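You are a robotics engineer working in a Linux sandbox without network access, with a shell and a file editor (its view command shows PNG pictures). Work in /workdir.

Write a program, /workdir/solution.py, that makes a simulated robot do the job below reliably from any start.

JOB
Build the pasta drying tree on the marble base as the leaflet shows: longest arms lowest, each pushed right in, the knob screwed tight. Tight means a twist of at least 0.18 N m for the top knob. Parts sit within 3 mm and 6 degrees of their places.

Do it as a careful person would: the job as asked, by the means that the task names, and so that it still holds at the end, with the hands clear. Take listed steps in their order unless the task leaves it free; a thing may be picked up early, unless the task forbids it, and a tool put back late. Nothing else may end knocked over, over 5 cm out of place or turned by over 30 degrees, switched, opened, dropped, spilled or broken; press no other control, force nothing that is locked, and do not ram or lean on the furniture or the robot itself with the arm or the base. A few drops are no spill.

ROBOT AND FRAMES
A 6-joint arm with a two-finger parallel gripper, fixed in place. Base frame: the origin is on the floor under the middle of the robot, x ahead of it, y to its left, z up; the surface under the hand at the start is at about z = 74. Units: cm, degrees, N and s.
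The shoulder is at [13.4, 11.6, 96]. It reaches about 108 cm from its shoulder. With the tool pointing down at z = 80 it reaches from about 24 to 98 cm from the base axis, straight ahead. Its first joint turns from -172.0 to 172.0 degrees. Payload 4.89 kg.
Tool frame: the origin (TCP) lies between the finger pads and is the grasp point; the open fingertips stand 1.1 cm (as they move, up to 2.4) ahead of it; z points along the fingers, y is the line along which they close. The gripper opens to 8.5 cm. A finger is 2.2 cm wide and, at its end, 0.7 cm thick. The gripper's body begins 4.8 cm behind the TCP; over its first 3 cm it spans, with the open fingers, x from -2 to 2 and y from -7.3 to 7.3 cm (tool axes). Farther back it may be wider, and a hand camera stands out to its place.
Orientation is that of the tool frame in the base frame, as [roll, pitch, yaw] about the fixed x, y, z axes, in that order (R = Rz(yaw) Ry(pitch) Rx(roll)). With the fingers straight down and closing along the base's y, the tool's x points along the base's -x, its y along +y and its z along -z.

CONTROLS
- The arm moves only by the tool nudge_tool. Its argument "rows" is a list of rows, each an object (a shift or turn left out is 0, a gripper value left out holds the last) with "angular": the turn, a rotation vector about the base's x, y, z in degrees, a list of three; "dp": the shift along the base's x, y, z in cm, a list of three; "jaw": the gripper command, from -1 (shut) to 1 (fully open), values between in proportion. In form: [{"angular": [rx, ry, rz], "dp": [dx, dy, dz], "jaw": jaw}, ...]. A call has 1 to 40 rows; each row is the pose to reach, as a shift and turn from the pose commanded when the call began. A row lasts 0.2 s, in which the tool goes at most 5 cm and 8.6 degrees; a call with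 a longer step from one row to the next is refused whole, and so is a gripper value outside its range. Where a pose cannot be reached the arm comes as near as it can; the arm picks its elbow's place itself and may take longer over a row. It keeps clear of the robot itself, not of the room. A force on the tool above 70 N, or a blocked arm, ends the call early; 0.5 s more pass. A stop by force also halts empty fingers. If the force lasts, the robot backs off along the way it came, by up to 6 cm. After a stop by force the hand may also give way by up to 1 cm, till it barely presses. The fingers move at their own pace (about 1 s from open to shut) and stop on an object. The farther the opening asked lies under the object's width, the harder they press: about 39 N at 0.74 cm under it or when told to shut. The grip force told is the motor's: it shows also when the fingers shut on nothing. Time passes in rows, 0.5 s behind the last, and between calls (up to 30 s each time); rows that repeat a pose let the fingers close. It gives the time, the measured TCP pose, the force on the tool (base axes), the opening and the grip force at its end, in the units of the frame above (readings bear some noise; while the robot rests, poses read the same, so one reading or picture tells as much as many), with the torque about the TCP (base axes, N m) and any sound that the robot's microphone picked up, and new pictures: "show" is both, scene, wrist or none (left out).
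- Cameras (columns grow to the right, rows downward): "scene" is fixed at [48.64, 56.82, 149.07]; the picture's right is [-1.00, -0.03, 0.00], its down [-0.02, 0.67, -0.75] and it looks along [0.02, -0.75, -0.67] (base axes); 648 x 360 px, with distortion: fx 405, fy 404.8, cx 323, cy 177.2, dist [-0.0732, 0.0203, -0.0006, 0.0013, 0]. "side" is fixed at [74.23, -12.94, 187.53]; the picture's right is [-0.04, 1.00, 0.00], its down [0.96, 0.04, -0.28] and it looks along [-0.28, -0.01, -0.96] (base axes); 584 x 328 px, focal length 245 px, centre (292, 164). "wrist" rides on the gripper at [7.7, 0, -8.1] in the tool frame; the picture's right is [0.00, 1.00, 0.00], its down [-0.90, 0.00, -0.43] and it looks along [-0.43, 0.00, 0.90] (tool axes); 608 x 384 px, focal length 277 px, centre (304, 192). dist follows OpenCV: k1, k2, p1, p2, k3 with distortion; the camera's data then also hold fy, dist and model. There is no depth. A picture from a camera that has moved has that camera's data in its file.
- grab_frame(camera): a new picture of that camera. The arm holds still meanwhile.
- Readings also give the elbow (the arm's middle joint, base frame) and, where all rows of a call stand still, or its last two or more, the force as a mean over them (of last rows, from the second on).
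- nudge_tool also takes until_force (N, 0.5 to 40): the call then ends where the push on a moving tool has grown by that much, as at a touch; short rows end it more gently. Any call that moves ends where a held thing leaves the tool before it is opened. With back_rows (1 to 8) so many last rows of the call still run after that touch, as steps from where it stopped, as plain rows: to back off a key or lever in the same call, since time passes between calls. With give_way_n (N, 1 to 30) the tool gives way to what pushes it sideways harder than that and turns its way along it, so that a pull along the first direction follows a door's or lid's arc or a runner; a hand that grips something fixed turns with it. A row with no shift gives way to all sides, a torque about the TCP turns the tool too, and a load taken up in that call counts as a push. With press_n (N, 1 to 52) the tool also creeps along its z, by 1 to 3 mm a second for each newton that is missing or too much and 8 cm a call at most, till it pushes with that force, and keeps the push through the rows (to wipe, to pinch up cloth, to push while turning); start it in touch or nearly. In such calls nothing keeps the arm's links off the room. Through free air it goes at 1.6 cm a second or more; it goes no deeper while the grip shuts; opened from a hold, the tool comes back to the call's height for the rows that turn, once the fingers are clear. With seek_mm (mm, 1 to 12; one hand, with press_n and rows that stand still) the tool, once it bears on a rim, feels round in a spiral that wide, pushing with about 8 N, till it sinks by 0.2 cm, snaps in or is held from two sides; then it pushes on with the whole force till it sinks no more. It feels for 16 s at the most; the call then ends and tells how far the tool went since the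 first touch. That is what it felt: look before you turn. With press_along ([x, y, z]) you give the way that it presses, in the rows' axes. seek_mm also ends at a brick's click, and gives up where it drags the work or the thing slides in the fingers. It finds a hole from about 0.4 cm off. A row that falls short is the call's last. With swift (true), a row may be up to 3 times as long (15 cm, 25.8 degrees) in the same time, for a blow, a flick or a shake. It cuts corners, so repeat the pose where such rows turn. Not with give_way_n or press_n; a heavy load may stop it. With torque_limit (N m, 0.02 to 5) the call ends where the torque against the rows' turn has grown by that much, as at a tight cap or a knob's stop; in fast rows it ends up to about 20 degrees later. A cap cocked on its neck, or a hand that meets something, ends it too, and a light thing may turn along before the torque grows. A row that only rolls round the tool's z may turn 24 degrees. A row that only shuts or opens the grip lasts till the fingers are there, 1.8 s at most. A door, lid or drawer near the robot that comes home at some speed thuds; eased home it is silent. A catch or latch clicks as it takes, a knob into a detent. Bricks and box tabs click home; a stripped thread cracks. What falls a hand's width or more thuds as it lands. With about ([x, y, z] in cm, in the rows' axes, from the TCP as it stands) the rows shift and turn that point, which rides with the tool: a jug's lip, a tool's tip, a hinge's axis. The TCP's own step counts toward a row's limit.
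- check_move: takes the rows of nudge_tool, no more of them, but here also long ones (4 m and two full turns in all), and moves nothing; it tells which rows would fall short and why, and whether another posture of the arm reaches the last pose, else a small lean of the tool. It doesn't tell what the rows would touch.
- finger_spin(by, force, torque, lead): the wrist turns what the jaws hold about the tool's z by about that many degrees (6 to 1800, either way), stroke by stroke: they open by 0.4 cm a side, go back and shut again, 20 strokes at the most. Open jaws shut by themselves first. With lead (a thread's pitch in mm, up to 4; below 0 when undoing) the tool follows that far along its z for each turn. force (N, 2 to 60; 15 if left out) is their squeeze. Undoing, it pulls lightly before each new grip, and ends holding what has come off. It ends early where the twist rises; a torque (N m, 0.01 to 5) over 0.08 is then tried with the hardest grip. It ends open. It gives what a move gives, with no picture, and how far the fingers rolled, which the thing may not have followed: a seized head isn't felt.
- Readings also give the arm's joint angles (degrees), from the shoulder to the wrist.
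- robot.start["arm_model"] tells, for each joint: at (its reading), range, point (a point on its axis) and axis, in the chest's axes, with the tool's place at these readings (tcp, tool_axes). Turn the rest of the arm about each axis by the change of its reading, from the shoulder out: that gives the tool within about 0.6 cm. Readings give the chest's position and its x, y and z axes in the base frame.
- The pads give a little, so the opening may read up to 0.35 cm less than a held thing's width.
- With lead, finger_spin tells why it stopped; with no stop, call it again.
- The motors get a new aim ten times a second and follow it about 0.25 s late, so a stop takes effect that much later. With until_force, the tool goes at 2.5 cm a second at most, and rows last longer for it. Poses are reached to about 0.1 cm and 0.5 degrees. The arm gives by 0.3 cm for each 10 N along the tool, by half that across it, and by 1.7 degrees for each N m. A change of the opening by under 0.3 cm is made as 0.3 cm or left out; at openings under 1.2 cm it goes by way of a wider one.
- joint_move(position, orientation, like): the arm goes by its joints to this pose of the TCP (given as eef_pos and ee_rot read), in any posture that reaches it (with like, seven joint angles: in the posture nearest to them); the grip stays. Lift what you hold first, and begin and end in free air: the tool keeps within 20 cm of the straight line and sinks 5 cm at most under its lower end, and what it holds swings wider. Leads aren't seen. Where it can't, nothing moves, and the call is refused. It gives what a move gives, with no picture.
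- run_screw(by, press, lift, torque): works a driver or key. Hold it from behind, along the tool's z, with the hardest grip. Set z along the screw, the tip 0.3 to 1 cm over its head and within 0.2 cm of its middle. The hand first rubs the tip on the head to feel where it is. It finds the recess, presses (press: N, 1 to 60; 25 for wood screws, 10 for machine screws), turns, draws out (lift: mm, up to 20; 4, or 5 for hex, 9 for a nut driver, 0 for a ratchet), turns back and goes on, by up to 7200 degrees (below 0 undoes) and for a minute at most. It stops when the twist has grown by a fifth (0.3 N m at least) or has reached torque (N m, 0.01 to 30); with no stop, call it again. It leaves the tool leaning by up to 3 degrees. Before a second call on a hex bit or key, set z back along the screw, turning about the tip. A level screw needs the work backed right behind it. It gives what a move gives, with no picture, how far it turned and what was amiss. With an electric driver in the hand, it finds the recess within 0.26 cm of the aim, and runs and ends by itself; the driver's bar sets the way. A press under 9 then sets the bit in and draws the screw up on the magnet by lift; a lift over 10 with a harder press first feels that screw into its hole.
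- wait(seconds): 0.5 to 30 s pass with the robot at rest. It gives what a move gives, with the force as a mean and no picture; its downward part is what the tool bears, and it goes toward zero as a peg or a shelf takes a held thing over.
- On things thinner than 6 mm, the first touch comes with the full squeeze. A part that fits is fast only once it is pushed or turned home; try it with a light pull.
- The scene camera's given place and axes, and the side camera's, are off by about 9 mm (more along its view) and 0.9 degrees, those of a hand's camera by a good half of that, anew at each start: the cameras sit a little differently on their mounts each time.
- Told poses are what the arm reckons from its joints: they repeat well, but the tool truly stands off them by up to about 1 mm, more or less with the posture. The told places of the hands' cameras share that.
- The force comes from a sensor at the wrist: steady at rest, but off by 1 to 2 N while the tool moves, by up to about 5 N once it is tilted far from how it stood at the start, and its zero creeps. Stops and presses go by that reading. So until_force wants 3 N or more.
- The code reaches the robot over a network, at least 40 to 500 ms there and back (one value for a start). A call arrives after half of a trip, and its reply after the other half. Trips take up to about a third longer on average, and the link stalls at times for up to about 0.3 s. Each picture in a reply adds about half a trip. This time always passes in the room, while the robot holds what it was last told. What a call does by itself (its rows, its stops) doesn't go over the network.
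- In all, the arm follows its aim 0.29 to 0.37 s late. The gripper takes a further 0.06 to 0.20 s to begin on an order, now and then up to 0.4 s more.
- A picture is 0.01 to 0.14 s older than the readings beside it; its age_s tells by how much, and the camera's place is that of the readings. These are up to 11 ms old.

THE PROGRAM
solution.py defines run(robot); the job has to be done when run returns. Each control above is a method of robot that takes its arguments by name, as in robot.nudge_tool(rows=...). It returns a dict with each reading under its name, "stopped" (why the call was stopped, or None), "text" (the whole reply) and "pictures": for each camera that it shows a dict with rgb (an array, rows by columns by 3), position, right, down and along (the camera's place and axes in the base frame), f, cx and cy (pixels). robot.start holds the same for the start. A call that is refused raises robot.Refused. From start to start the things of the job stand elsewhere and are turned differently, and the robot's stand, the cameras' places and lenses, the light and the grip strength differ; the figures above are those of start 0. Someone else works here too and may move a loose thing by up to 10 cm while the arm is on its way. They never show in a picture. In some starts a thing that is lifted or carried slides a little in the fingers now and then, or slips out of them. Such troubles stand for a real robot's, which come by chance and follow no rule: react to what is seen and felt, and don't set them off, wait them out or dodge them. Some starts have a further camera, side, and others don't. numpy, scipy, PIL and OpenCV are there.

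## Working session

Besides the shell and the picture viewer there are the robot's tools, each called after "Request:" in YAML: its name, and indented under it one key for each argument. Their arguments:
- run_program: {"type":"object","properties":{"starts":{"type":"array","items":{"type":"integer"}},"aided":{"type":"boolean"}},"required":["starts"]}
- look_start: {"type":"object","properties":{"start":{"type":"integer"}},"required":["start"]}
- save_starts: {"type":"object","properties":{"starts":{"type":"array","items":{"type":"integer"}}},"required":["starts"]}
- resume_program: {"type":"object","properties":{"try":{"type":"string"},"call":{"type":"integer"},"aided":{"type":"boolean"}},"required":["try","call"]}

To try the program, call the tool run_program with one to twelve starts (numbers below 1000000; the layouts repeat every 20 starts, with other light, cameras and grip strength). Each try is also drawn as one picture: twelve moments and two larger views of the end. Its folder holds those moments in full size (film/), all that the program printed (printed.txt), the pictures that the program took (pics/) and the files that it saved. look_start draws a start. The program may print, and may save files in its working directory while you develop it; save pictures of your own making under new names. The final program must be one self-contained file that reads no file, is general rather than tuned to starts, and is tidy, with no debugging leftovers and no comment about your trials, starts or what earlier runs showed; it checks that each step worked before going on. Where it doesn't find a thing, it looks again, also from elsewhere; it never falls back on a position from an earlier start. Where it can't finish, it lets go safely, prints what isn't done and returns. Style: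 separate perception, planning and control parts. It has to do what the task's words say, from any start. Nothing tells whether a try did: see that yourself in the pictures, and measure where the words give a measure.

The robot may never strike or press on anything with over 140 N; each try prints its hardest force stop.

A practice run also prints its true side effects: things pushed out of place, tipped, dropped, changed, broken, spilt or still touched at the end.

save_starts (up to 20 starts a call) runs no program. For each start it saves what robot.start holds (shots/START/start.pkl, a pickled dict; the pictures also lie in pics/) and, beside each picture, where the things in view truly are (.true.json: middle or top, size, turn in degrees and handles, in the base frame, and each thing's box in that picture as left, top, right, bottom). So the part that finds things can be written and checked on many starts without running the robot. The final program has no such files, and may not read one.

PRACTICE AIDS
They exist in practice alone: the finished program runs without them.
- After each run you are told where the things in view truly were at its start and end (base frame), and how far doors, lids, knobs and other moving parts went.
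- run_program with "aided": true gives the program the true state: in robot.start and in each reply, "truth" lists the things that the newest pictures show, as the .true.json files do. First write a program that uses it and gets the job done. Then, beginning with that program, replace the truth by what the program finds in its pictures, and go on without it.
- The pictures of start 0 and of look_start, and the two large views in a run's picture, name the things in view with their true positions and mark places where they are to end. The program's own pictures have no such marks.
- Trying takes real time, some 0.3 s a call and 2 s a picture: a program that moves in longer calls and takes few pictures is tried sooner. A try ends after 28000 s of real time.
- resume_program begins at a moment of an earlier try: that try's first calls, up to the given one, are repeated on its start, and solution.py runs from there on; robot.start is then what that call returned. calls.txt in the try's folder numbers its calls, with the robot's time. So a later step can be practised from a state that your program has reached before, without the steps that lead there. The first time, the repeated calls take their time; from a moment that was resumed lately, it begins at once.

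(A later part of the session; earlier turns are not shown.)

```bash
cd /workdir; cat src/a2b_fit.py src/a2bb_rod.py src/a2c_find.py
```

```text
# ---- Fitting a shape to the edges in pictures ----

FLANK, RIM, HOLE = range(3)  # sorts of edges: the long sides of an arm, all other outlines, and mouths of holes


def contour(kind, eye):
    """Samples of the edges that a shape shows to an eye in its own frame.

    Rows of point, tangent, direction away from the wood, and the sort of edge."""
    spacing = max(0.1, np.linalg.norm(eye) / 90)
    (radii, levels), steps = kind.profile.T, np.diff(kind.profile, axis=0)
    normals = np.r_[[(0, -1)], unit(steps[:, ::-1] * (1, -1)), [(0, 1)]]
    found = []

    def add(points, tangents, outward, sort):
        points, tangents, outward = np.broadcast_arrays(points, tangents, outward)
        found.append(np.c_[points, tangents, outward, np.full(len(points), sort)])

    for radius, level, below, above in zip(radii, levels, normals, normals[1:]):
        out = heading(np.linspace(0, 360, int(6.3 * radius / spacing) + 12, endpoint=False))
        points = radius * out + level * UP
        lower, upper = (dot(n[0] * out + n[1] * UP, eye - points) for n in (below, above))
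        edge = lower * upper < 0
        if below[0] * above[1] > below[1] * above[0]:
            add(points[edge], np.cross(UP, out[edge]), (below + above)[0] * out[edge] + (below + above)[1] * UP, RIM)
    for (radius, level), step, normal in zip(kind.profile, steps, normals[1:]):
        cosine = (radius - normal[1] / normal[0] * (eye[2] - level)) / (np.hypot(*eye[:2]) + 1e-9)
        count = int(np.linalg.norm(step) / spacing)
        if abs(cosine) < 1 and count:
            for out in heading(azimuth(eye) + np.degrees(np.arccos(cosine)) * np.array([1, -1])):
                along = step[0] * out + step[1] * UP
                shares = (np.arange(count)[:, None] + 0.5) / count
                add(radius * out + level * UP + shares * along, along, normal[0] * out + normal[1] * UP,
                    FLANK if kind.family == "arm" else RIM)

    end = np.sign(eye[2]) * levels[-1] * UP
    out = heading(np.arange(0, 360, 15.0))
    if abs(unit(eye - end)[2]) > 0.4 and kind.family == "sleeve":
        add(end - 0.1 * unit(end) + ROUND_BORE / 2 * out, np.cross(UP, out), -out, HOLE)
    if abs(unit(eye - end)[2]) > 0.4 and kind.family == "hub":
        for face in out[::6]:
            along = np.cross(UP, face)
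            shares = np.linspace(-0.3, 0.3, int(3 / spacing))[:, None]
            add(end + SQUARE_BORE / 2 * face + shares * along, along, -face, HOLE)
    for axis in heading(np.array(kind.sockets)):
        if unit(eye - kind.radius * axis) @ axis > 0.3:
            spokes = out[:, :1] * np.cross(UP, axis) + out[:, 1:2] * UP
            depth = np.sqrt(kind.radius ** 2 - (SOCKET_WIDTH / 2 * out[:, :1]) ** 2)
            add(depth * axis + SOCKET_WIDTH / 2 * spokes, np.cross(axis, spokes), -spokes, HOLE)

    samples = np.vstack(found)
    sight = samples[:, None, :3] + np.geomspace(0.2, 8, 16)[:, None] * unit(eye - samples[:, :3])[:, None]
    inside = np.interp(sight[..., 2], levels, radii, left=0, right=0) - np.hypot(sight[..., 0], sight[..., 1])
    return samples[inside.max(1) < 0.03]


def behind_fingers(view, points):
    """Which points the fingers hide, or come close to hiding."""
    local, eye = (place(inverse(view.tool), each) for each in (points, view.camera[:3, 3]))
    x, y, z = np.moveaxis(local[:, None] + np.linspace(0, 0.9, 90)[:, None] * (eye - local)[:, None], -1, 0)
    gap, back = view.opening / 2, fingertip(view.opening) - z
    pads = (np.abs(x) < 1.25) & (np.abs(np.abs(y) - gap - 0.6) < 0.85) & (back > -0.1) & (back < 4)
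    links = (np.abs(x) < 2.0) & (np.abs(y) < 7.5) & (back > 3.7) & ((np.abs(y) > gap - 0.6) | (z < -3.9))
    return (pads | links).any(1)


def find_edges(view, pixels, normals, wooden, darkening, reach):
    """Along each normal: how far off the best edge lies, and its weight from 0 to 1.

    An edge may lead from wood to something else if wooden is set, and from bright to dark where darkening is."""
    steps = np.arange(-reach - 3, reach + 3.1, 0.5)
    rgb = view.colours(pixels[:, None] + steps[:, None] * normals[:, None])
    warm, bright = warmth(rgb) - view.hand_camera.cast, brightness(rgb)
    wood = np.maximum(ramp(warm, 0.12, 0.3), ramp(rgb[..., 0], 195, 240))
    inner, outer, steps = np.s_[:, 1:-9], np.s_[:, 9:-1], steps[5:-5]
    darker = bright[inner] - bright[outer]
    stands_out = np.maximum(warm[inner] - warm[outer], 0) * 2 + 0.7 * darker * (1 - ramp(warm[outer], 0.3, 0.6))
    stands_out = np.maximum(stands_out, np.maximum(1.5 * (warm[inner] - warm[outer]), 0.3 * np.abs(darker)))
    likely = np.maximum(darkening[:, None] * 1.5 * darker, wooden * stands_out * wood[inner])
    slope = np.linalg.norm(rgb[:, 6:-4] - rgb[:, 4:-6], axis=-1)
    before, here, after = slope[:, :-2], slope[:, 1:-1], slope[:, 2:]
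    score = np.tanh(2 * likely[:, 1:-1]) * np.tanh(here / 20) * ((here >= before) & (here > after))
    best = np.arange(len(pixels)), np.argmax(score * np.exp(-0.5 * (steps[1:-1] / reach) ** 2), 1)
    vertex = 0.25 * (before - after)[best] / np.minimum((before - 2 * here + after)[best], -1e-6)
    return steps[1:-1][best[1]] + np.clip(vertex, -0.25, 0.25), np.maximum(score[best], 0)


@dataclass
class Fit:
    pose: np.ndarray
    support: np.ndarray  # for each sort of edge, the share that the pictures bear out; NaN if none is in view

    @property
    def outer(self):
        """The lesser support of flanks and rims."""
        return np.nan_to_num(np.fmin(self.support[FLANK], self.support[RIM]))

    @property
    def overall(self):
        return average(self.support)


def fit(kind, guess, views, spread, reaches=(8, 5, 3, 2, 2), held=False, screens=()):
    """Refines the pose of a shape; spread is how sure the guess is, along and about its own axes.

    A held shape's pose is in the tool frame. The screens are solids that may hide it."""
    change = np.zeros(7)  # the last entry: by how many pixels blur swells the outline
    prior = 1 / np.r_[spread, 0.3]
    for reach in reaches:
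        slopes, gaps, weights, sorts = [], [], [], []
        for view in views:
            frame = (view.tool if held else np.eye(4)) @ nudged(guess, change[:6])
            eye = view.camera[:3, 3]
            samples = contour(kind, place(inverse(frame), eye))
            points = place(frame, samples[:, :3])
            seen = view.shows(view.project(points)) & ~behind_fingers(view, points)
            for screen in screens:
                seen &= ~screen.hides(points, eye)
            if not seen.any():
                continue
            local, tangents, outward, sort = np.split(samples[seen], (3, 6, 9), 1)
            pixels = view.project(points[seen])
            along, away = (view.project(place(frame, local + 0.01 * d)) - pixels for d in (tangents, outward))
            normals = unit(along[:, ::-1] * (1, -1) + 1e-12)
            normals *= np.where(dot(normals, away) < 0, -1, 1)[:, None]
            stone = kind is MARBLE
            gap, weight = find_edges(view, pixels, normals, not stone, (sort[:, 0] == HOLE) | stone, reach)
            moves = [dot(view.project(place(nudged(frame, d), local)) - pixels, normals) for d in np.eye(6) / 100]
            slopes.append(np.c_[100 * np.transpose(moves), sort != HOLE])
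            gaps.append(gap - change[6] * (sort[:, 0] != HOLE))
            weights.append(weight)
            sorts.append(sort[:, 0])
        if not slopes:
            return Fit(guess, np.full(3, np.nan))
        slopes, gaps, weights, sorts = map(np.concatenate, (slopes, gaps, weights, sorts))
        step = np.zeros(7)
        for scale in (reach / 2, reach / 3, reach / 4, reach / 4):
            trust = weights / (1 + ((gaps - slopes @ step) / scale) ** 2)
            step = np.linalg.solve(slopes.T * trust @ slopes + np.diag(prior ** 2),
                                   slopes.T @ (trust * gaps) - prior ** 2 * change)
        change += step
    agree = (np.abs(gaps - slopes @ step) < 1.2) & (weights > 0.15)
    return Fit(nudged(guess, change[:6]),
               np.array([agree[sorts == sort].mean() if (sorts == sort).sum() > 4 else np.nan for sort in range(3)]))


def fit_held(kind, guess, views):
    """The pose in the tool frame of a part that was gripped at the guess, and may have slid or tipped since."""
    spread = (0.15, 0.1, 0.04, 0.7, 1.0, 0.1) if kind.family == "arm" else (0.2, 0.2, 0.2, 0.3, 0.3, 6)
    up, pads = UP @ views[-1].tool[:3, :3], pose((fingertip(2 * kind.radius) - 1) * UP)
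    slender, fits = kind.length > 5 * kind.radius, []
    for slide, tip in product((0, 0.3, 0.6, 1.0), (0, 3, -3, 7, -7, 12, -12) if slender else [0]):
        start = shifted(pads @ pose(0, turn(0, tip, 0)) @ inverse(pads) @ guess, -slide * up)
        found = fit(kind, start, views, spread, (5, 3, 2, 2), held=True)
        fits.append((found.overall - 0.1 * slide - 0.01 * abs(tip), found))
        if fits[0][0] > 0.85:
            break
    return max(fits, key=lambda each: each[0])[1]


# ---- The rod: its frame lies on its shoulder, with x across two of its faces ----

def rod_contour(eye):
    """Rows of point and tangent on the edges that the top of the rod shows to an eye in its frame."""
    faces, half = heading(np.arange(0, 360, 90)), ROD_WIDTH / 2
    found = []
    for face, onward in zip(faces, np.roll(faces, -1, 0)):
        found += [np.r_[half * face + share * onward, onward] for share in np.linspace(-0.35, 0.35, 20)]
        if max(eye @ face, eye @ onward) > half:
            found += [np.r_[0.96 * half * (face + onward) - depth * UP, UP] for depth in np.linspace(0.2, 3.5, 7)]
    found, middle = np.array(found), STUD.length / 2 * UP
    found = found[~Part(STUD, pose(middle)).solid(0.04).hides(found[:, :3], eye)]
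    outline = contour(STUD, eye - middle)[:, :6] + np.r_[middle, 0, 0, 0]
    return np.r_[found, outline[outline[:, 2] > 0.4]]


def rod_scores(view, frame, shifts, held):
    """How well the picture's edges fit the rod, for each shift in pixels; 0 if too little of it is in view."""
    eye = view.camera[:3, 3]
    samples = rod_contour(place(inverse(frame), eye))
    points = place(frame, samples[:, :3])
    seen = view.shows(view.project(points)) & ~behind_fingers(view, points)
    if held:
        seen &= ~Solid(view.tool @ held.frame, held.half).hides(points, eye)
    if seen.mean() < 0.6:
        return np.zeros(len(shifts))
    pixels = view.project(points[seen])
    x, y = unit(view.project(points[seen] + 0.01 * samples[seen, 3:] @ frame[:3, :3].T) - pixels).T
    energy = cv2.remap(view.edge_energy, np.float32(pixels + shifts[:, None]), None, cv2.INTER_LINEAR)
    return np.log1p(np.maximum(dot(energy, np.c_[y * y, -2 * x * y, x * x]), 0) / 30).mean(1)


def fit_rod(guess, views, reach, turns=(0,), held=None):
    """The rod's frame, within reach of the guess and at about one of these turns from it; None if it isn't there.

    Held is a solid in the tool frame that may hide it."""
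    def pixel_shifts(view, frame, shifts):
        return view.project(frame[:3, 3] + shifts) - view.project(frame[:3, 3])

    across = np.arange(-reach, reach + 0.01, 0.04)
    shifts, frames = box_corners(across, across, (-0.08, 0, 0.08)), [guess @ upright(0, yaw) for yaw in turns]
    table = np.array([sum(rod_scores(view, frame, pixel_shifts(view, frame, shifts), held) for view in views)
                      for frame in frames])
    which, shift = np.unravel_index(table.argmax(), table.shape)
    rough = shifted(frames[which], shifts[shift])

    shifts = box_corners(*[np.arange(-3, 3.1, 0.2)] * 2)
    frames = [rough @ upright(0, yaw) for yaw in (np.arange(-8, 8.1, 0.5) if len(turns) > 1 else [0])]
    table = np.array([[rod_scores(view, frame, shifts, held) for view in views] for frame in frames])
    which = table.max(2).sum(1).argmax()
    aside = [rod_scores(view, frames[which], 12 * heading(np.arange(0, 360, 20))[:, :2], held).mean() for view in views]
    clear = [(view, shifts[scores.argmax()]) for view, scores, ground in zip(views, table[which], aside)
             if scores.max() > ground + 1.0]
    if len(clear) < max(len(views) / 2, min(len(views), 2)):
        return None
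    move = least_squares(lambda d: np.concatenate([pixel_shifts(view, rough, d) - seen for view, seen in clear] + [d]),
                         np.zeros(3), loss="soft_l1").x
    return shifted(frames[which], move * (1, 1, 0) + (guess - rough)[2, 3] * UP)


# ---- Finding things in a survey ----

CELL = 0.25


class TopView:
    """Several pictures laid over one another on level planes, cell by cell."""

    def __init__(self, views, frame, half_sizes, screens=()):
        self.views, self.frame, self.screens = views, frame, screens
        self.x, self.y = np.meshgrid(*[np.arange(-half, half, CELL) for half in half_sizes])
        self.maps, self.layers = [], {}
        for view in views:
            hand, cast = view.hand_mask(12), view.hand_camera.cast
            warm, bright = warmth(view.smooth) - cast, brightness(view.smooth)
            grey = (warm > -0.1) & (warm < 0.3) & ~hand
            grey[:, :120] = grey[:, -120:] = False
            bright -= np.percentile(bright[grey], 30) if grey.any() else 0
            red = np.log((view.smooth[..., 0] + 8) / (view.smooth[..., 1] + 8)) - cast / 2
            ground = cv2.morphologyEx(np.where(hand, 0, bright), cv2.MORPH_OPEN, np.ones((45, 45)))
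            gleam = np.maximum(ramp(warm, 0.0, 0.12), ramp(view.smooth[..., 0], 215, 240))
            wood = np.maximum(ramp(warm, 0.18, 0.32), ramp(bright - ground, 0.15, 0.4) * gleam)
            maps = np.float32(np.dstack([wood, bright, warm, red]))
            maps[hand] = np.nan
            self.maps.append(maps)

    def cells(self, height):
        return place(self.frame, np.dstack([self.x, self.y, np.full_like(self.x, height)]))

    def layer(self, height):
        """Woodness, brightness, warmth and redness at this height above the table: each as views x cells."""
        if height not in self.layers:
            cells, found = self.cells(height), []
            for view, maps in zip(self.views, self.maps):
                found.append(cv2.remap(maps, np.float32(view.project(cells)), None, cv2.INTER_LINEAR,
                                       borderValue=(np.nan,) * 4))
                for screen in self.screens:
                    found[-1][screen.hides(cells, view.camera[:3, 3])] = np.nan
            self.layers[height] = np.moveaxis(found, -1, 0)
        return self.layers[height]

    def wood(self, height):
        """Where the pictures that show the cell agree on wood."""
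        wood = self.layer(height)[0]
        return np.nan_to_num(np.fmin.reduce(wood)) * 0.5 + average(wood) ** 2 * 0.5

    def point(self, index, height):
        return place(self.frame, [self.x.flat[index], self.y.flat[index], height])

    def pick(self, image, local):
        """The image's values at points in this view's own frame."""
        column, row = (np.clip(np.rint((local[..., i] - axis.flat[0]) / CELL).astype(int), 0, image.shape[1 - i] - 1)
                       for i, axis in enumerate((self.x, self.y)))
        return image[row, column]

    def within(self, solid, margin):
        """The cells that lie within the margin of a solid, at the height of its middle."""
        return solid.distance(self.cells(solid.frame[2, 3] - self.frame[2, 3])) < margin


def average(stack):
    """The mean over the views that show each cell; 0 where none does."""
    return np.float32(np.nansum(stack, 0) / np.maximum(np.isfinite(stack).sum(0), 1))


def ring_mean(image, inner, outer):
    reach = np.arange(-int(outer / CELL), int(outer / CELL) + 1) * CELL
    radius = np.hypot(reach, reach[:, None])
    kernel = np.float32((radius >= inner) & (radius <= outer))
    return cv2.filter2D(np.float32(image), -1, kernel / kernel.sum())


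def find_marble(top):
    """The pose of the white disc that is brighter than the table all round."""
    _, bright, warm, _ = map(average, top.layer(MARBLE.length))
    white = cv2.GaussianBlur(np.minimum(bright, 0.7), (0, 0), 1.5)
    steps = [np.minimum(np.roll(white, inner, (0, 1)) - np.roll(white, outer, (0, 1)), 0.3)
             for out in heading(np.arange(0, 360, 15))[:, :2] / CELL
             for inner, outer in [np.rint([out * (MARBLE.radius - 0.8), out * (MARBLE.radius + 1.5)]).astype(int)]]
    score = np.mean(steps, 0) - ring_mean(np.abs(warm), 0, MARBLE.radius - 1)
    return upright(top.point(score.argmax(), MARBLE.length / 2)) if score.max() > 0.1 else None


def fit_marble(guess, views, screens=()):
    return fit(MARBLE, guess, views, (1, 1, 0.05, 0.1, 0.1, 0.1), screens=screens)


def find_leaflet(top):
    """The leaflet's frame, from the bright edges of its sheet; the top view's x points away from the robot."""
    heights = (0.0, 4.0, 9.0, 14.0)
    layers = [cv2.GaussianBlur(average(top.layer(height)[1]), (0, 0), 1.0) for height in heights]
    half = LEAFLET_WIDTH / 2
    edge = [(0, (0, y), (1, 0)) for y in np.linspace(2 - half, half - 2, 12)]
    edge += [(level, (height * LEAFLET_DEPTH / LEAFLET_HEIGHT, side * half), (0, -side))
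             for level, height in enumerate(heights) for side in (1, -1) if level]

    def score(places, reach):
        ahead, left = heading(places[:, 2])[:, :2], heading(places[:, 2] + 90)[:, :2]
        total = 0
        for level, (x, y), (dx, dy) in edge:
            inside, outside = (top.pick(layers[level], places[:, :2] + (x + d * dx) * ahead + (y + d * dy) * left)
                               for d in (reach, -reach))
            total += np.clip(inside - outside, -0.3, 0.3)
        return total / len(edge)

    places = box_corners(top.x[0, ::5], top.y[::5, 0], np.arange(-60, 61, 3))
    best = places[score(places, 1.3).argmax()]
    places = best + box_corners(*[np.arange(-2, 2.1, 0.25)] * 2, np.arange(-4, 4.1, 0.5))
    scores = score(places, 0.5)
    x, y, yaw = places[scores.argmax()]
    return top.frame @ upright((x, y, 0), yaw) if scores.max() > 0.12 else None


def find_table(top):
    """The rectangle that holds the most grey, as a slab with its x pointing away from the robot."""
    _, bright, warm, _ = top.layer(0.0)
    grey = (np.abs(warm - 0.1) < 0.2) & (np.abs(bright + 0.07) < 0.53)
    votes = average(np.where(np.isnan(warm), np.nan, 2.0 * grey - 1))
    reach = np.arange(-90, 90, 0.5)

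    def best_run(values):
        sums = np.r_[0, np.cumsum(values)]
        end = np.argmax(sums - np.minimum.accumulate(sums))
        return slice(np.argmin(sums[:end + 1]), end)

    found = []
    for yaw in np.arange(-45.0, 45.0):
        turned = top.pick(np.pad(votes[1:-1, 1:-1], 1, constant_values=-1),
                          reach[:, None, None] * heading(yaw) + reach[:, None] * heading(yaw + 90))
        deep = slice(140, 220)
        for _ in range(3):
            wide = best_run(turned[deep].sum(0))
            deep = best_run(turned[:, wide].sum(1))
        found.append((turned[deep, wide].sum(), yaw, reach[deep], reach[wide]))
    _, yaw, x, y = max(found, key=lambda each: each[0])
    frame = top.frame @ upright((0, 0, 0), yaw) @ pose((x.mean(), y.mean(), -2))
    return Solid(frame, (np.ptp(x) / 2, np.ptp(y) / 2, 2.0))


def peaks(score, least, count):
    """The flat indices of the highest local maxima."""
    found = np.flatnonzero((score > least) & (score == cv2.dilate(score, np.ones((9, 9)))))
    return found[np.argsort(-score.flat[found])][:count]


def standing_candidates(top, kind, allowed):
    """Places where an upright sleeve, hub or knob may be, as (score, part)."""
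    height = 2.6 if kind is KNOB else kind.length
    wood, red = top.wood(height), average(top.layer(height)[3])
    score = np.minimum(ring_mean(wood, 0.8, kind.radius - 0.25), ring_mean(top.wood(1.0), 0, kind.radius - 0.3) + 0.2)
    score -= ring_mean(wood, kind.radius + 0.3, kind.radius + 1.0)
    score -= ramp(ring_mean(red, 0.8, kind.radius - 0.4), *((0.24, 0.14) if kind.dark else (0.22, 0.32)))
    return [(score.flat[index], Part(kind, upright(top.point(index, kind.length / 2))))
            for index in peaks(np.float32(score * allowed), 0.25, 6)]


def arm_candidates(top, height, allowed):
    """Places where a level arm may have its axis at this height, as (score, part)."""
    _, bright, warm, _ = map(average, top.layer(height))
    pale = top.wood(height) * ramp(warm, 0.8, 0.65)
    rows, columns = np.indices(bright.shape, np.float32)
    kinds = (LONG_ARM, MEDIUM_ARM, SHORT_ARM)
    best, yaws = np.zeros((2, len(kinds), *bright.shape), np.float32)
    for yaw in np.arange(0, 180, 2.0):
        along, across = heading(yaw)[:2] / CELL, heading(yaw + 90)[:2] / CELL
        flanks = [cv2.remap(bright, np.float32(columns + side * across[0]), np.float32(rows + side * across[1]),
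                            cv2.INTER_LINEAR) for side in (-0.9, 0.9)]
        ridge = np.float32(pale * ramp(bright - np.maximum(*flanks), 0.0, 0.25) - 0.45)
        for i, kind in enumerate(kinds):
            kernel = np.zeros((81, 81), np.float32)
            steps = np.arange(-kind.length / 2 - 1.4, kind.length / 2 + 1.5, 0.1)
            cells = np.rint(40 + steps[:, None] * along).astype(int)
            np.add.at(kernel, (cells[:, 1], cells[:, 0]), np.where(np.abs(steps) < kind.length / 2, 0.1, -0.1))
            score = cv2.filter2D(ridge, -1, kernel) / (0.55 * kind.length + 1.26)
            yaws[i][score > best[i]] = yaw + azimuth(top.frame[:3, 0])
            best[i] = np.maximum(best[i], score)
    return [(best[i].flat[index], Part(kind, lying(top.point(index, height), yaws[i].flat[index])))
            for i, kind in enumerate(kinds) for index in peaks(best[i] * allowed, 0.35, 20)]


def find_racks(top, parts, allowed):
    """Low boxes over the wide patches of wood that are no parts."""
    wood = (top.wood(0.5) > 0.5) & allowed
    for part in parts:
        if part.kind.family != "arm":
            wood &= ~top.within(part.solid(), 0.7)
    wood = cv2.morphologyEx(np.uint8(wood), cv2.MORPH_CLOSE, np.ones((3, 3)))
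    wood = cv2.morphologyEx(wood, cv2.MORPH_OPEN, cv2.getStructuringElement(cv2.MORPH_ELLIPSE, (17, 17)))
    racks = []
    for outline in cv2.findContours(wood, cv2.RETR_EXTERNAL, cv2.CHAIN_APPROX_NONE)[0]:
        (x, y), (length, width), yaw = cv2.minAreaRect(outline)
        frame = top.frame @ upright((top.x.flat[0] + x * CELL, top.y.flat[0] + y * CELL, 0), yaw)
        racks.append(Solid(frame, (length * CELL / 2 + 0.3, width * CELL / 2 + 0.3, RACK_HEIGHT)))
    return racks


def fit_resting(part, views, screens, reaches):
    """Fits a part that stands or lies level; a hub's yaw need not be known."""
    spread = (0.5, 0.5, 0.05, 0.1, 0.1, 10) if part.pose[2, 2] > 0.9 else (0.05, 0.4, 0.5, 3, 0.1, 0.1)
    found = fit(part.kind, part.pose, views, spread, reaches, screens=screens)
    if part.kind.family == "hub" and found.outer > 0.5 and not found.support[HOLE] > 0.8:
        turned = [fit(part.kind, found.pose @ upright((0, 0, 0), yaw), views, spread, (4, 3, 2, 2), screens=screens)
                  for yaw in range(0, 90, 15)]
        found = max(turned, key=lambda each: np.nansum(each.support))
    return found


def fit_in_socket(site, part, views):
    """For an arm that is built in: its seat in the room as the hub is seen to stand, and the arm's own fit."""
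    hub = site.hub_for(part.kind)
    found = fit(hub.kind, site.rod @ hub.pose, views, (0.1, 0.1, 0.05, 0.2, 0.2, 0.5), screens=site.tree(hub)[1:])
    seat = found.pose @ inverse(hub.pose) @ part.pose
    mouth = place(seat, (part.kind.length / 2 - SOCKET_DEPTH) * UP)
    sagging = pose(mouth, turn(*DROOP * np.cross(seat[:3, 2], UP))) @ pose(-mouth) @ seat
    fits = [fit(part.kind, backed(sagging, lack), views, (0.1, 0.2, 0.3, 2, 0.7, 0.1), (6, 4, 3, 2, 2),
                screens=site.tree(part)[1:]) for lack in (0, 0.5, 1.0, 1.4)]
    return seat, max(fits, key=lambda each: round(each.overall, 1))


def overlap(one, other):
    line = place(one.pose, np.linspace(-0.5, 0.5, 20)[:, None] * one.kind.length * UP)
    return np.mean(other.solid().distance(line) < 0.3) > 0.2


def find_parts(top, kinds, allowed):
    """The loose parts of these kinds, as many of each at most as are listed."""
    candidates = arm_candidates(top, RACK_HEIGHT, allowed)
    for kind in set(kinds) - {LONG_ARM, MEDIUM_ARM, SHORT_ARM}:
        candidates += standing_candidates(top, kind, allowed)
    ranked = []
    for score, part in candidates:
        found = fit_resting(part, top.views, top.screens, (4, 3, 2))
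        if found.outer > 0.5 and found.outer + score / 2 > 1.0:
            ranked.append((found.outer + score / 2, Part(part.kind, found.pose)))
    parts = []
    for _, part in sorted(ranked, key=lambda each: -each[0]):
        if (not any(overlap(part, other) or overlap(other, part) for other in parts)
                and sum(other.kind is part.kind for other in parts) < kinds.count(part.kind)):
            parts.append(part)
    return parts
```

```bash
cd /workdir; cat src/a3_plan.py src/a3b_grasp.py
```

```text
# ======================================================================================
# Planning: kinematics, clearances, routes and grasps.
# ======================================================================================

SHOULDER = np.array([6.0, 0.0, 96.0])
UPPER_ARM, FOREARM, SIDE_STEP, WRIST_STEP, HAND_LENGTH = 42.5, 39.2, 13.4, 10.0, 24.21
# Narrower than the joints' own ranges where the arm would stretch out, or meet itself or the robot's mast.
JOINT_LOW = np.array([-104.5, -20.0, 6.0, -62.0, 18.0, -173.0])
JOINT_HIGH = np.array([35.0, 108.0, 152.0, 265.0, 142.0, 173.0])


def forward(joints):
    """For rows of six joint angles: the tool poses, and the corners of the arm from shoulder to wrist."""
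    _, lift, bend, pitch, swing, roll = np.radians(joints).T[..., None]
    out = heading(joints[:, 0])
    side = np.cross(UP, out)
    elbow = SHOULDER + UPPER_ARM * (np.sin(lift) * out + np.cos(lift) * UP)
    forearm_end = elbow + FOREARM * (np.sin(lift + bend) * out + np.cos(lift + bend) * UP)
    slope = lift + bend - pitch
    ahead = np.cos(slope) * out - np.sin(slope) * UP
    wrist = forearm_end + SIDE_STEP * side + WRIST_STEP * ahead
    z = np.cross(side, ahead) * np.sin(swing) + side * np.cos(swing)
    x = -ahead * np.cos(roll) - np.cross(z, ahead) * np.sin(roll)
    poses = np.tile(np.eye(4), (len(joints), 1, 1))
    poses[:, :3] = np.stack([x, np.cross(z, x), z, wrist + HAND_LENGTH * z], -1)
    corners = [SHOULDER + SIDE_STEP * side, elbow + SIDE_STEP * side, elbow, forearm_end,
               forearm_end + SIDE_STEP * side, wrist]
    return poses, np.stack(corners, 1)


def joints_for(poses):
    """Joint angles, elbow up, for each tool pose; NaN where it is too far or too near."""
    poses = np.asarray(poses)
    x, z = poses[:, :3, 0], poses[:, :3, 2]
    wrist = poses[:, :3, 3] - HAND_LENGTH * z - SHOULDER
    with np.errstate(invalid="ignore"):
        base = np.arctan2(wrist[:, 1], wrist[:, 0]) - np.arcsin(SIDE_STEP / np.hypot(*wrist[:, :2].T))
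        out = heading(np.degrees(base))
        swing = np.arccos(dot(z, np.cross(UP, out)))
        slope = np.arctan2(-dot(z, out), -z[:, 2])
        ahead = np.cos(slope)[:, None] * out - np.sin(slope)[:, None] * UP
        end = wrist - WRIST_STEP * ahead
        reach, height = dot(end, out), end[:, 2]
        bend = np.arccos((reach ** 2 + height ** 2 - UPPER_ARM ** 2 - FOREARM ** 2) / (2 * UPPER_ARM * FOREARM))
    lift = np.arctan2(reach, height) - np.arctan2(FOREARM * np.sin(bend), UPPER_ARM + FOREARM * np.cos(bend))
    roll = np.arctan2(-dot(x, np.cross(z, ahead)), -dot(x, ahead))
    return np.degrees(np.stack([base, lift, bend, lift + bend - slope, swing, roll], -1))


def joint_room(joints):
    """Degrees to the nearest joint limit; below 0 outside of them or out of reach."""
    return np.nan_to_num(np.minimum(joints - JOINT_LOW, JOINT_HIGH - joints).min(-1), nan=-99.0)


FREE = 3.0  # a gap that is as good as any wider one
STAND = Solid(upright(SHOULDER - 30 * UP), (21.0, 24.0))
# The arm as balls: (link, share of the way along it, radius).
ARM_BALLS = np.array([(0, s, 6.0) for s in (0.4, 0.55, 0.7, 0.85)] + [(1, s, 7.0) for s in (-0.1, 0.4, 0.9)]
                     + [(2, s, 5.6 - 1.2 * s) for s in np.linspace(0.15, 0.9, 10)]
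                     + [(3, s, 4.7) for s in (-0.18, 0.1, 0.4, 0.7, 1)] + [(4, s, 4.7) for s in (-0.25, 0.35, 0.7, 1)])


def hand_balls(opening):
    """The gripper and its camera as balls (x, y, z, radius) in the tool frame."""
    gap, tip = opening / 2, fingertip(opening)
    pad = [(0, 0), (0.75, 0), (1.25, 0.7), (1.25, 1.7), (1.25, 2.7), (1.25, 3.7), (0, 1.5)]
    knuckle = 4.4 + opening / 8
    finger = [(x, gap + y, tip - back, 0.05) for x in (-1.1, -0.37, 0.37, 1.1) for y, back in pad]
    finger += [(0, gap + 0.9, tip - 4.4, 1.6), (0, (gap + 0.9 + knuckle) / 2, (tip - 10.9) / 2, 2.1),
               (0, knuckle, -6.5, 2.3), (0, 2.2, -7.0, 2.7)]
    body = [(0, 0, -6.8, 2.5), (0, 0, -10, 4.3), (8.2, 0, -9.2, 2.0), (5.5, 0, -10, 1.8), (-4, 0, -9.7, 2.8)]
    body += [(0, 0, z, 4.6) for z in (-13.5, -17, -20.5, -26.6)]
    return np.vstack([finger, np.array(finger) * (1, -1, 1, 1), body])


def segment_distance(points, start, end):
    along = (end - start)[:, None]
    share = np.clip(dot(points - start[:, None], along) / dot(along, along), 0, 1)
    return np.linalg.norm(points - start[:, None] - share[..., None] * along, axis=-1)


def gaps(joints, balls, solids):
    """The gaps that the arm, with these balls on its tool, leaves to each solid and to itself, for each posture."""
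    poses, corners = forward(joints)
    hand = balls[:, :3] @ poses[:, :3, :3].transpose(0, 2, 1) + poses[:, None, :3, 3]
    link, share = ARM_BALLS[:, 0].astype(int), ARM_BALLS[:, 1:2]
    points = np.concatenate([corners[:, link] * (1 - share) + corners[:, link + 1] * share, hand], 1)
    radii = np.r_[ARM_BALLS[:, 2], balls[:, 3]]
    middles = points.mean(0)
    reach = np.linalg.norm(points - middles, axis=-1).max(0) + radii + FREE
    found = [(solid.distance(points[:, near]) - radii[near]).min(1, initial=FREE)
             for solid in solids for near in [solid.distance(middles) < reach]]
    found.append((STAND.distance(points[:, 17:]) - radii[17:]).min(1))
    for link, radius in ((0, 7.0), (2, 5.0)):
        found.append((segment_distance(hand, corners[:, link], corners[:, link + 1]) - radius - balls[:, 3]).min(1))
    return np.array(found)


def clearance(joints, balls, solids):
    return gaps(joints, balls, solids).min(0)


def sweep(start, end, step):
    """Postures from one to another, about step degrees apart."""
    return np.linspace(start, end, int(np.abs(end - start).max() / step) + 2)


def effort(start, end):
    return np.abs((end - start) * (2.0, 2.0, 1.5, 1.0, 1.0, 1.0)).max(-1)


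def exits(start, balls, solids, sidestep=True):
    """Clear ways from a posture into the free air above it, each as the postures at its corners."""
    tool = forward(start[None])[0][0]
    least = min(clearance(start[None], balls, solids)[0] - 0.15, 1.0)

    def clear(via):
        room = clearance(sweep(start, via, 1.5), balls, solids) if joint_room(via) > -1.5 else [-1]
        return min(room) > least and room[-1] > 1.5

    inward = unit((SHOULDER - tool[:3, 3]) * (1, 1, 0))
    moves = [rise * UP + pull * inward - back * tool[:3, 2] for rise, (pull, back)
             in product((0, 5, 11, 18, 27, 38), ((0, 0), (0, 6), (8, 0), (18, 0), (30, 0), (-8, 0)))]
    found = [[start, via] for via in joints_for([shifted(tool, move) for move in moves]) if clear(via)]
    if sidestep and not any(forward(way[-1][None])[0][0, 2, 3] > TABLE + 34 for way in found):
        steps = np.random.default_rng(0).normal(size=(150, 6)) * (4, 6, 8, 10, 10, 10)
        for via in islice(filter(clear, start + steps), 5):
            found += [[start] + way for way in exits(via, balls, solids, False)]
    return found


def route(start, goal, balls, solids):
    """The quickest clear way between two tool poses, as the postures at its corners."""
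    first, last = joints_for([start, goal])
    if joint_room(last) < -1.5:
        raise Trouble("the pose is out of reach")
    direct = clearance(sweep(first, last, 1.5), balls, solids)
    if direct.min() > min(direct[0] - 0.15, direct[-1] - 0.15, 2.0) and effort(first, last) < 25 or direct.min() > 2:
        return [first, last]
    ways = [(out + back[::-1], len(out)) for out, back in product(exits(first, balls, solids), exits(last, balls, solids))]
    for way, i in sorted(ways, key=lambda each: effort(np.array(each[0][1:]), each[0][:-1]).sum()):
        if all(clearance(sweep(way[i - 1], way[i], step), balls, solids).min() > 1.5 for step in (15.0, 1.5)):
            return way
    raise Trouble("no clear way was found")


def viewpoints(target, distance, yaws, tilts, row=150):
    """Tool poses whose camera sees the target at this distance, in this row of its middle column."""
    sight = place(CAMERA_MOUNT, distance * unit([0, (row - 192) / 277, 1]))
    axes = [leaning(yaw, tilt) for yaw, tilt in product(yaws, tilts)]
    return np.array([pose(target - each @ sight, each) for each in axes])


def cheapest(poses, costs, balls, solids, gap=2.0):
    """The pose of least cost among those that are in reach and clear, or None."""
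    joints = joints_for(poses)
    able = np.flatnonzero(joint_room(joints) > 3)
    able = able[clearance(joints[able], balls, solids) > gap] if len(able) else able
    return poses[able[np.argmin(np.asarray(costs)[able])]] if len(able) else None



# ---- Where things are, and where they belong ----

class Site:
    """The table and what is on it. Parts that are built in keep their poses in the rod's frame."""

    def __init__(self, table, leaflet, rod):
        self.table, self.leaflet, self.rod = table, leaflet, rod
        self.loose, self.racks, self.built = [], [], []

    @property
    def marble(self):
        return Part(MARBLE, self.rod @ pose(-ROD_SHOULDER * UP))

    def in_room(self, part):
        return Part(part.kind, self.rod @ part.pose)

    def tree(self, without=None):
        """The marble, the rod and the built parts, but for one, as solids."""
        top = STUD.length
        rod = Solid(self.rod @ pose((top - ROD_SHOULDER) / 2 * UP), (0.71 * ROD_WIDTH, (top + ROD_SHOULDER) / 2))
        return [self.marble.solid(), rod] + [self.in_room(part).solid() for part in self.built if part is not without]

    def solids(self, without=None):
        """All that the arm has to keep clear of, but for one loose part and the rack that it lies in."""
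        deep, wide, _ = self.table.half
        top = self.table.frame @ pose(self.table.half[2] * UP)
        room = [Solid(top @ pose(-10 * UP), (300, 300, 10)), Solid(top @ pose((deep + 104, 0, 0)), (100, 300, 28))]
        room += [Solid(top @ pose((0, side * (wide + 106), 0)), (300, 100, 16)) for side in (1, -1)]
        racks = [rack for rack in self.racks if not without or rack.distance(without.centre) > 0.5]
        loose = [part.solid() for part in self.loose if part is not without]
        return room + leaflet_solids(self.leaflet, 0.7) + racks + loose + self.tree()

    def screens(self):
        """What may hide a loose part."""
        return leaflet_solids(self.leaflet, 0.3) + [Solid(each.frame, np.add(each.half, 0.3)) for each in self.tree()]

    def to_do(self):
        """The kinds of the parts that are not built in yet, in the leaflet's order."""
        kinds = list(LEAFLET_STEPS)
        for part in self.built:
            kinds.remove(part.kind)
        return kinds

    def hub_for(self, kind):
        """The hub that takes the arms of this kind."""
        return [part for part in self.built if part.kind.family == "hub"][ARMS.index(kind)]

    def seats(self, kind):
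        """The poses in the rod's frame at which the next part of this kind may go."""
        if kind.family != "arm":
            stacked = sum(part.kind.length for part in self.built if part.kind.family != "arm")
            return [pose((MARBLE.length / 2 + stacked + kind.length / 2 - ROD_SHOULDER) * UP)]
        hub = self.hub_for(kind)
        reach = hub.kind.radius - SOCKET_DEPTH + kind.length / 2
        seats = [hub.pose @ lying(reach * heading(yaw), yaw + 180) for yaw in hub.kind.sockets]
        return [seat for seat in seats if all(np.linalg.norm(part.centre - seat[:3, 3]) > 2 for part in self.built)]


# ---- Grasps ----

HOVER, LIFT, STAND_OFF = 7.0, 6.0, 1.5


def jaw_gap(kind):
    """The opening with which the fingers pass a part."""
    return 2.3 if kind.family == "arm" else 2 * kind.radius + 2.0


def grip_at(kind, tilt, on_table):
    """The tool's pose in the frame of a part that it holds with the fingers tilted this far from straight down."""
    tip, (cos, sin, _) = fingertip(2 * kind.radius), heading(tilt)
    lowest = {LONG_SLEEVE: -1.0, KNOB: -0.8 - 0.6 * abs(sin)}.get(kind, 0.35 - kind.length / 2)
    if kind.family == "arm":
        lowest = -0.33 if on_table else -0.65 - 0.4 * abs(sin)
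    tool = pose(((1 - tip) * sin, 0, lowest + tip * cos + 1.1 * abs(sin)), leaning(0, tilt))
    return inverse(lying(0, 0)) @ tool if kind.family == "arm" else tool


def tilts(kind, staging):
    """The tilts with which a part may be held, with their costs."""
    if staging:
        return {tilt: abs(tilt - 30) / 30 for tilt in range(-44, 61, 4)}
    if kind.family == "arm":
        return {45: 0.0, 33: 0.4, 55: 0.8, 22: 1.2, 11: 2.4, 0: 3.6}
    return {0: 0.0} if kind is KNOB else {60: 0.0, 53: 0.4, 45: 1.2, 30: 2.4, 15: 3.0, 0: 3.0}


def spins(step):
    return [upright(0, yaw) for yaw in range(0, 360, step)]


def carrying(held):
    """The hand and the part in it as balls in the tool frame."""
    kind = held.kind
    levels = np.linspace(-0.5, 0.5, int(kind.length / kind.radius) + 1) * max(kind.length - kind.radius, 0)
    centres = place(held.pose, levels[:, None] * UP)
    return np.r_[hand_balls(2 * kind.radius), np.c_[centres, np.full(len(centres), 1.1 * kind.radius)]]


def pick_path(tool):
    """The tool's poses from where it looks at a part to where it has lifted it."""
    return [backed(tool, HOVER), backed(tool, HOVER / 2), backed(tool, 1.5), tool, shifted(tool, 2 * UP),
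            shifted(tool, LIFT * UP)]


def rod_lookouts(rod, tool):
    """Two poses beside the rod from which the camera sees its top past the part; tool is the pose at the seat."""
    yaw = azimuth(tool[:3, 0] + tool[:3, 2])
    rise = max(rod[2, 3] - 1.0 - tool[2, 3], 1.5)
    return [shifted(tool, rise * UP - 6.0 * heading(yaw) + side * heading(yaw + 90)) for side in (4.0, -4.0)]


def entry(kind, rod, seat, gap):
    """The part's pose when it lacks this gap to the mouth of its socket, or to the top of the stud."""
    if kind.family == "arm":
        return backed(seat, SOCKET_DEPTH + gap)
    return shifted(seat, (rod[2, 3] + STUD.length + gap + kind.length / 2 - seat[2, 3]) * UP)


def tip_lookout(site, seat, held):
    """A tool pose near the socket from which the held arm's tip shows against something other than wood."""
    aside = np.cross(UP, seat[:3, 2])
    moves = box_corners((1.5, 3, 5, 7, 9), (0, 2.5, -2.5, 4, -4, 6, -6), (0, 2))
    frames = np.array([shifted(backed(seat, SOCKET_DEPTH + gap), side * aside + rise * UP) for gap, side, rise in moves])
    tools = frames @ inverse(held.pose)
    tips, eyes = frames[:, :3] @ (0, 0, held.kind.length / 2, 1), tools[:, :3] @ CAMERA_MOUNT[:, 3]
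    sight = tips + np.linspace(0, 45, 90)[:, None, None] * unit(tips - eyes)
    wood = site.tree()[1:] + site.racks + [part.solid() for part in site.loose] + leaflet_solids(site.leaflet, 0)
    room = np.min([solid.distance(sight).min(0) for solid in wood], 0)
    off_table = site.table.distance(sight).min(0) > 0
    costs = 30 * ramp(room, 1.6, 0.3) + 15 * off_table + np.linalg.norm(moves, axis=1)
    best = cheapest(tools, costs, carrying(held), site.solids(), 1.0)
    return tools[0] if best is None else best


def put_path(kind, rod, seat, grip):
    """The tool's poses from where it measures to where it has left the part."""
    first, last = entry(kind, rod, seat, STAND_OFF) @ grip, seat @ grip
    lookouts = [first] * 2 if kind.family == "arm" else rod_lookouts(rod, last)
    return lookouts + [first, shifted(last, (first - last)[:3, 3] / 2), last, backed(last, 3), backed(last, HOVER)]


def path_costs(paths, balls, solids):
    """What speaks against each path of tool poses, infinite where it can't be taken; and its first posture."""
    paths = np.array(paths)
    joints = joints_for(paths.reshape(-1, 4, 4)).reshape(*paths.shape[:2], 6)
    room = joint_room(joints).min(1)
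    able = (room > 0) & (np.abs(np.diff(joints, axis=1)).max((1, 2)) < 60) & (paths[:, 0, 2, 2] < -0.3)
    costs = np.full(len(paths), np.inf)
    if able.any():
        least = gaps(joints[able].reshape(-1, 6), balls, solids).reshape(-1, able.sum(), paths.shape[1]).min(2)
        cramped = 3 * (ramp(least, 2.0, 0.0) ** 2).sum(0) + 3 * ramp(room[able], 14, 0) ** 2
        costs[able] = np.where(least.min(0) > 0.1, cramped, np.inf)
    return costs, joints[:, 0]


@dataclass
class Plan:
    part: Part
    pick: np.ndarray  # the one of the part's like poses that the grip refers to
    grip: np.ndarray
    put: np.ndarray
    cost: float


def ways_in(site, kind, grip):
    """The poses at which a part that is held this way may be built in, with their costs and first postures."""
    rolls = np.arange(-60, 61, 15)
    turns = [upright(0, roll) for roll in rolls] if kind.family == "arm" else spins(90 if kind.sockets else 10)
    seats = [site.rod @ seat @ each for seat in site.seats(kind) for each in turns]
    paths = [put_path(kind, site.rod, seat, grip) for seat in seats]
    costs, joints = path_costs(paths, hand_balls(jaw_gap(kind)), site.solids())
    if kind.family == "arm":
        costs += np.resize(np.abs(rolls) / 25, len(seats))
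    return seats, costs, joints


def ways_to(site, part, frames, grip):
    """Those frames in which a resting part can be taken or left with this grip, with costs and first postures."""
    frames = [frame for frame in frames if abs((frame @ grip)[2, 1]) < 0.1 and (frame @ grip)[2, 2] < -0.3]
    paths = np.reshape([pick_path(frame @ grip) for frame in frames], (-1, 6, 4, 4))
    return frames, *path_costs(paths, hand_balls(jaw_gap(part.kind)), site.solids(part))


def plan_part(site, parts, tool, spot=None):
    """The best way to bring one of these like parts to its seat, or to this spot on the table; None if there's none."""
    kind, staging, now, best = parts[0].kind, spot is not None, joints_for([tool])[0], None
    step = 3 if staging else 90 if kind.sockets else 10
    likes = spins(step) + [pose(0, turn(180, 0, 0)) @ each for each in spins(step) if kind is not KNOB]
    for (tilt, cost), yaw in product(tilts(kind, staging).items(), range(0, 90, 10) if step == 90 else [0]):
        known = {}
        for part in parts:
            on_table = staging or part.centre[2] < TABLE + 1.0
            grip = upright(0, yaw) @ grip_at(kind, tilt, on_table)
            picks, costs, joints = ways_to(site, part, [part.pose @ like for like in likes], grip)
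            if not np.isfinite(costs).any():
                continue
            if on_table not in known:
                known[on_table] = (ways_to(site, part, [spot @ each for each in likes], grip) if staging
                                   else ways_in(site, kind, grip))
            puts, put_costs, put_joints = known[on_table]
            total = ((cost + costs + effort(now, joints) / 250)[:, None] + put_costs
                     + effort(joints[:, None], put_joints) / 250)
            total -= 2 * (len(parts) > 1) * ramp(np.hypot(*(part.centre - site.rod[:3, 3])[:2]), 32, 18)
            if np.isfinite(total).any() and np.nanmin(total) < (best.cost if best else np.inf):
                pick, put = np.unravel_index(np.nanargmin(total), total.shape)
                best = Plan(part, picks[pick], grip, puts[put], total[pick, put])
    return best


AWKWARD = 10.0  # the cost from which a part is better put down somewhere else first


def next_choice(site, kind):
    """The loose parts of a kind to choose from: any arm, else the farthest, as the growing tree gets in the way."""
    parts = sorted((part for part in site.loose if part.kind is kind), key=lambda part: -np.linalg.norm(part.centre - SHOULDER))
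    return parts if kind.family == "arm" else parts[:1]


def rehearse(site, tool):
    """Goes through the steps that are left. Yields each part that is hard to reach, and the site as it is by then."""
    later = Site(site.table, site.leaflet, site.rod)
    later.loose, later.racks, later.built = list(site.loose), site.racks, list(site.built)
    for kind in site.to_do():
        parts = next_choice(later, kind)
        plan = parts and plan_part(later, parts, tool)
        if parts and (not plan or plan.cost > AWKWARD):
            yield plan.part if plan else parts[0], later
        if parts:
            later.loose.remove(plan.part if plan else parts[0])
        later.built.append(Part(kind, inverse(later.rod) @ plan.put if plan else later.seats(kind)[0]))


def plan_staging(site, part, later, tool):
    """A way to put a part on a free spot of the table where it is easy to reach later; None if there's none."""
    kind, (deep, wide, half) = part.kind, site.table.half
    spots = box_corners(np.arange(6 - deep, deep - 6, 3), np.arange(6 - wide, wide - 6, 3), [half])
    spots = place(site.table.frame, spots)
    room = np.min([solid.distance(spots + UP) for solid in site.solids(part)[1:]], 0)
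    room -= kind.length / 2 if kind.family == "arm" else kind.radius
    costs = (np.abs(np.hypot(*(spots - SHOULDER)[:, :2].T) - 62) / 10 + np.linalg.norm(spots - part.centre, axis=1) / 60
             + 4 * ramp(room, 9, 3) + 99 * (room < 3) + 4 * ramp(np.hypot(*(spots - site.rod[:3, 3])[:, :2].T), 30, 15))
    for _ in range(6):
        spot = spots[costs.argmin()]
        costs[np.linalg.norm(spots - spot, axis=1) < 7] = np.inf
        spot = (lying(spot + kind.radius * UP, azimuth(spot - SHOULDER) + 40) if kind.family == "arm"
                else upright(spot + kind.length / 2 * UP))
        onward = plan_part(later, [Part(kind, spot)], tool)
        plan = onward and onward.cost < AWKWARD and plan_part(site, [part], tool, spot)
        if plan:
            return plan
    return None
```

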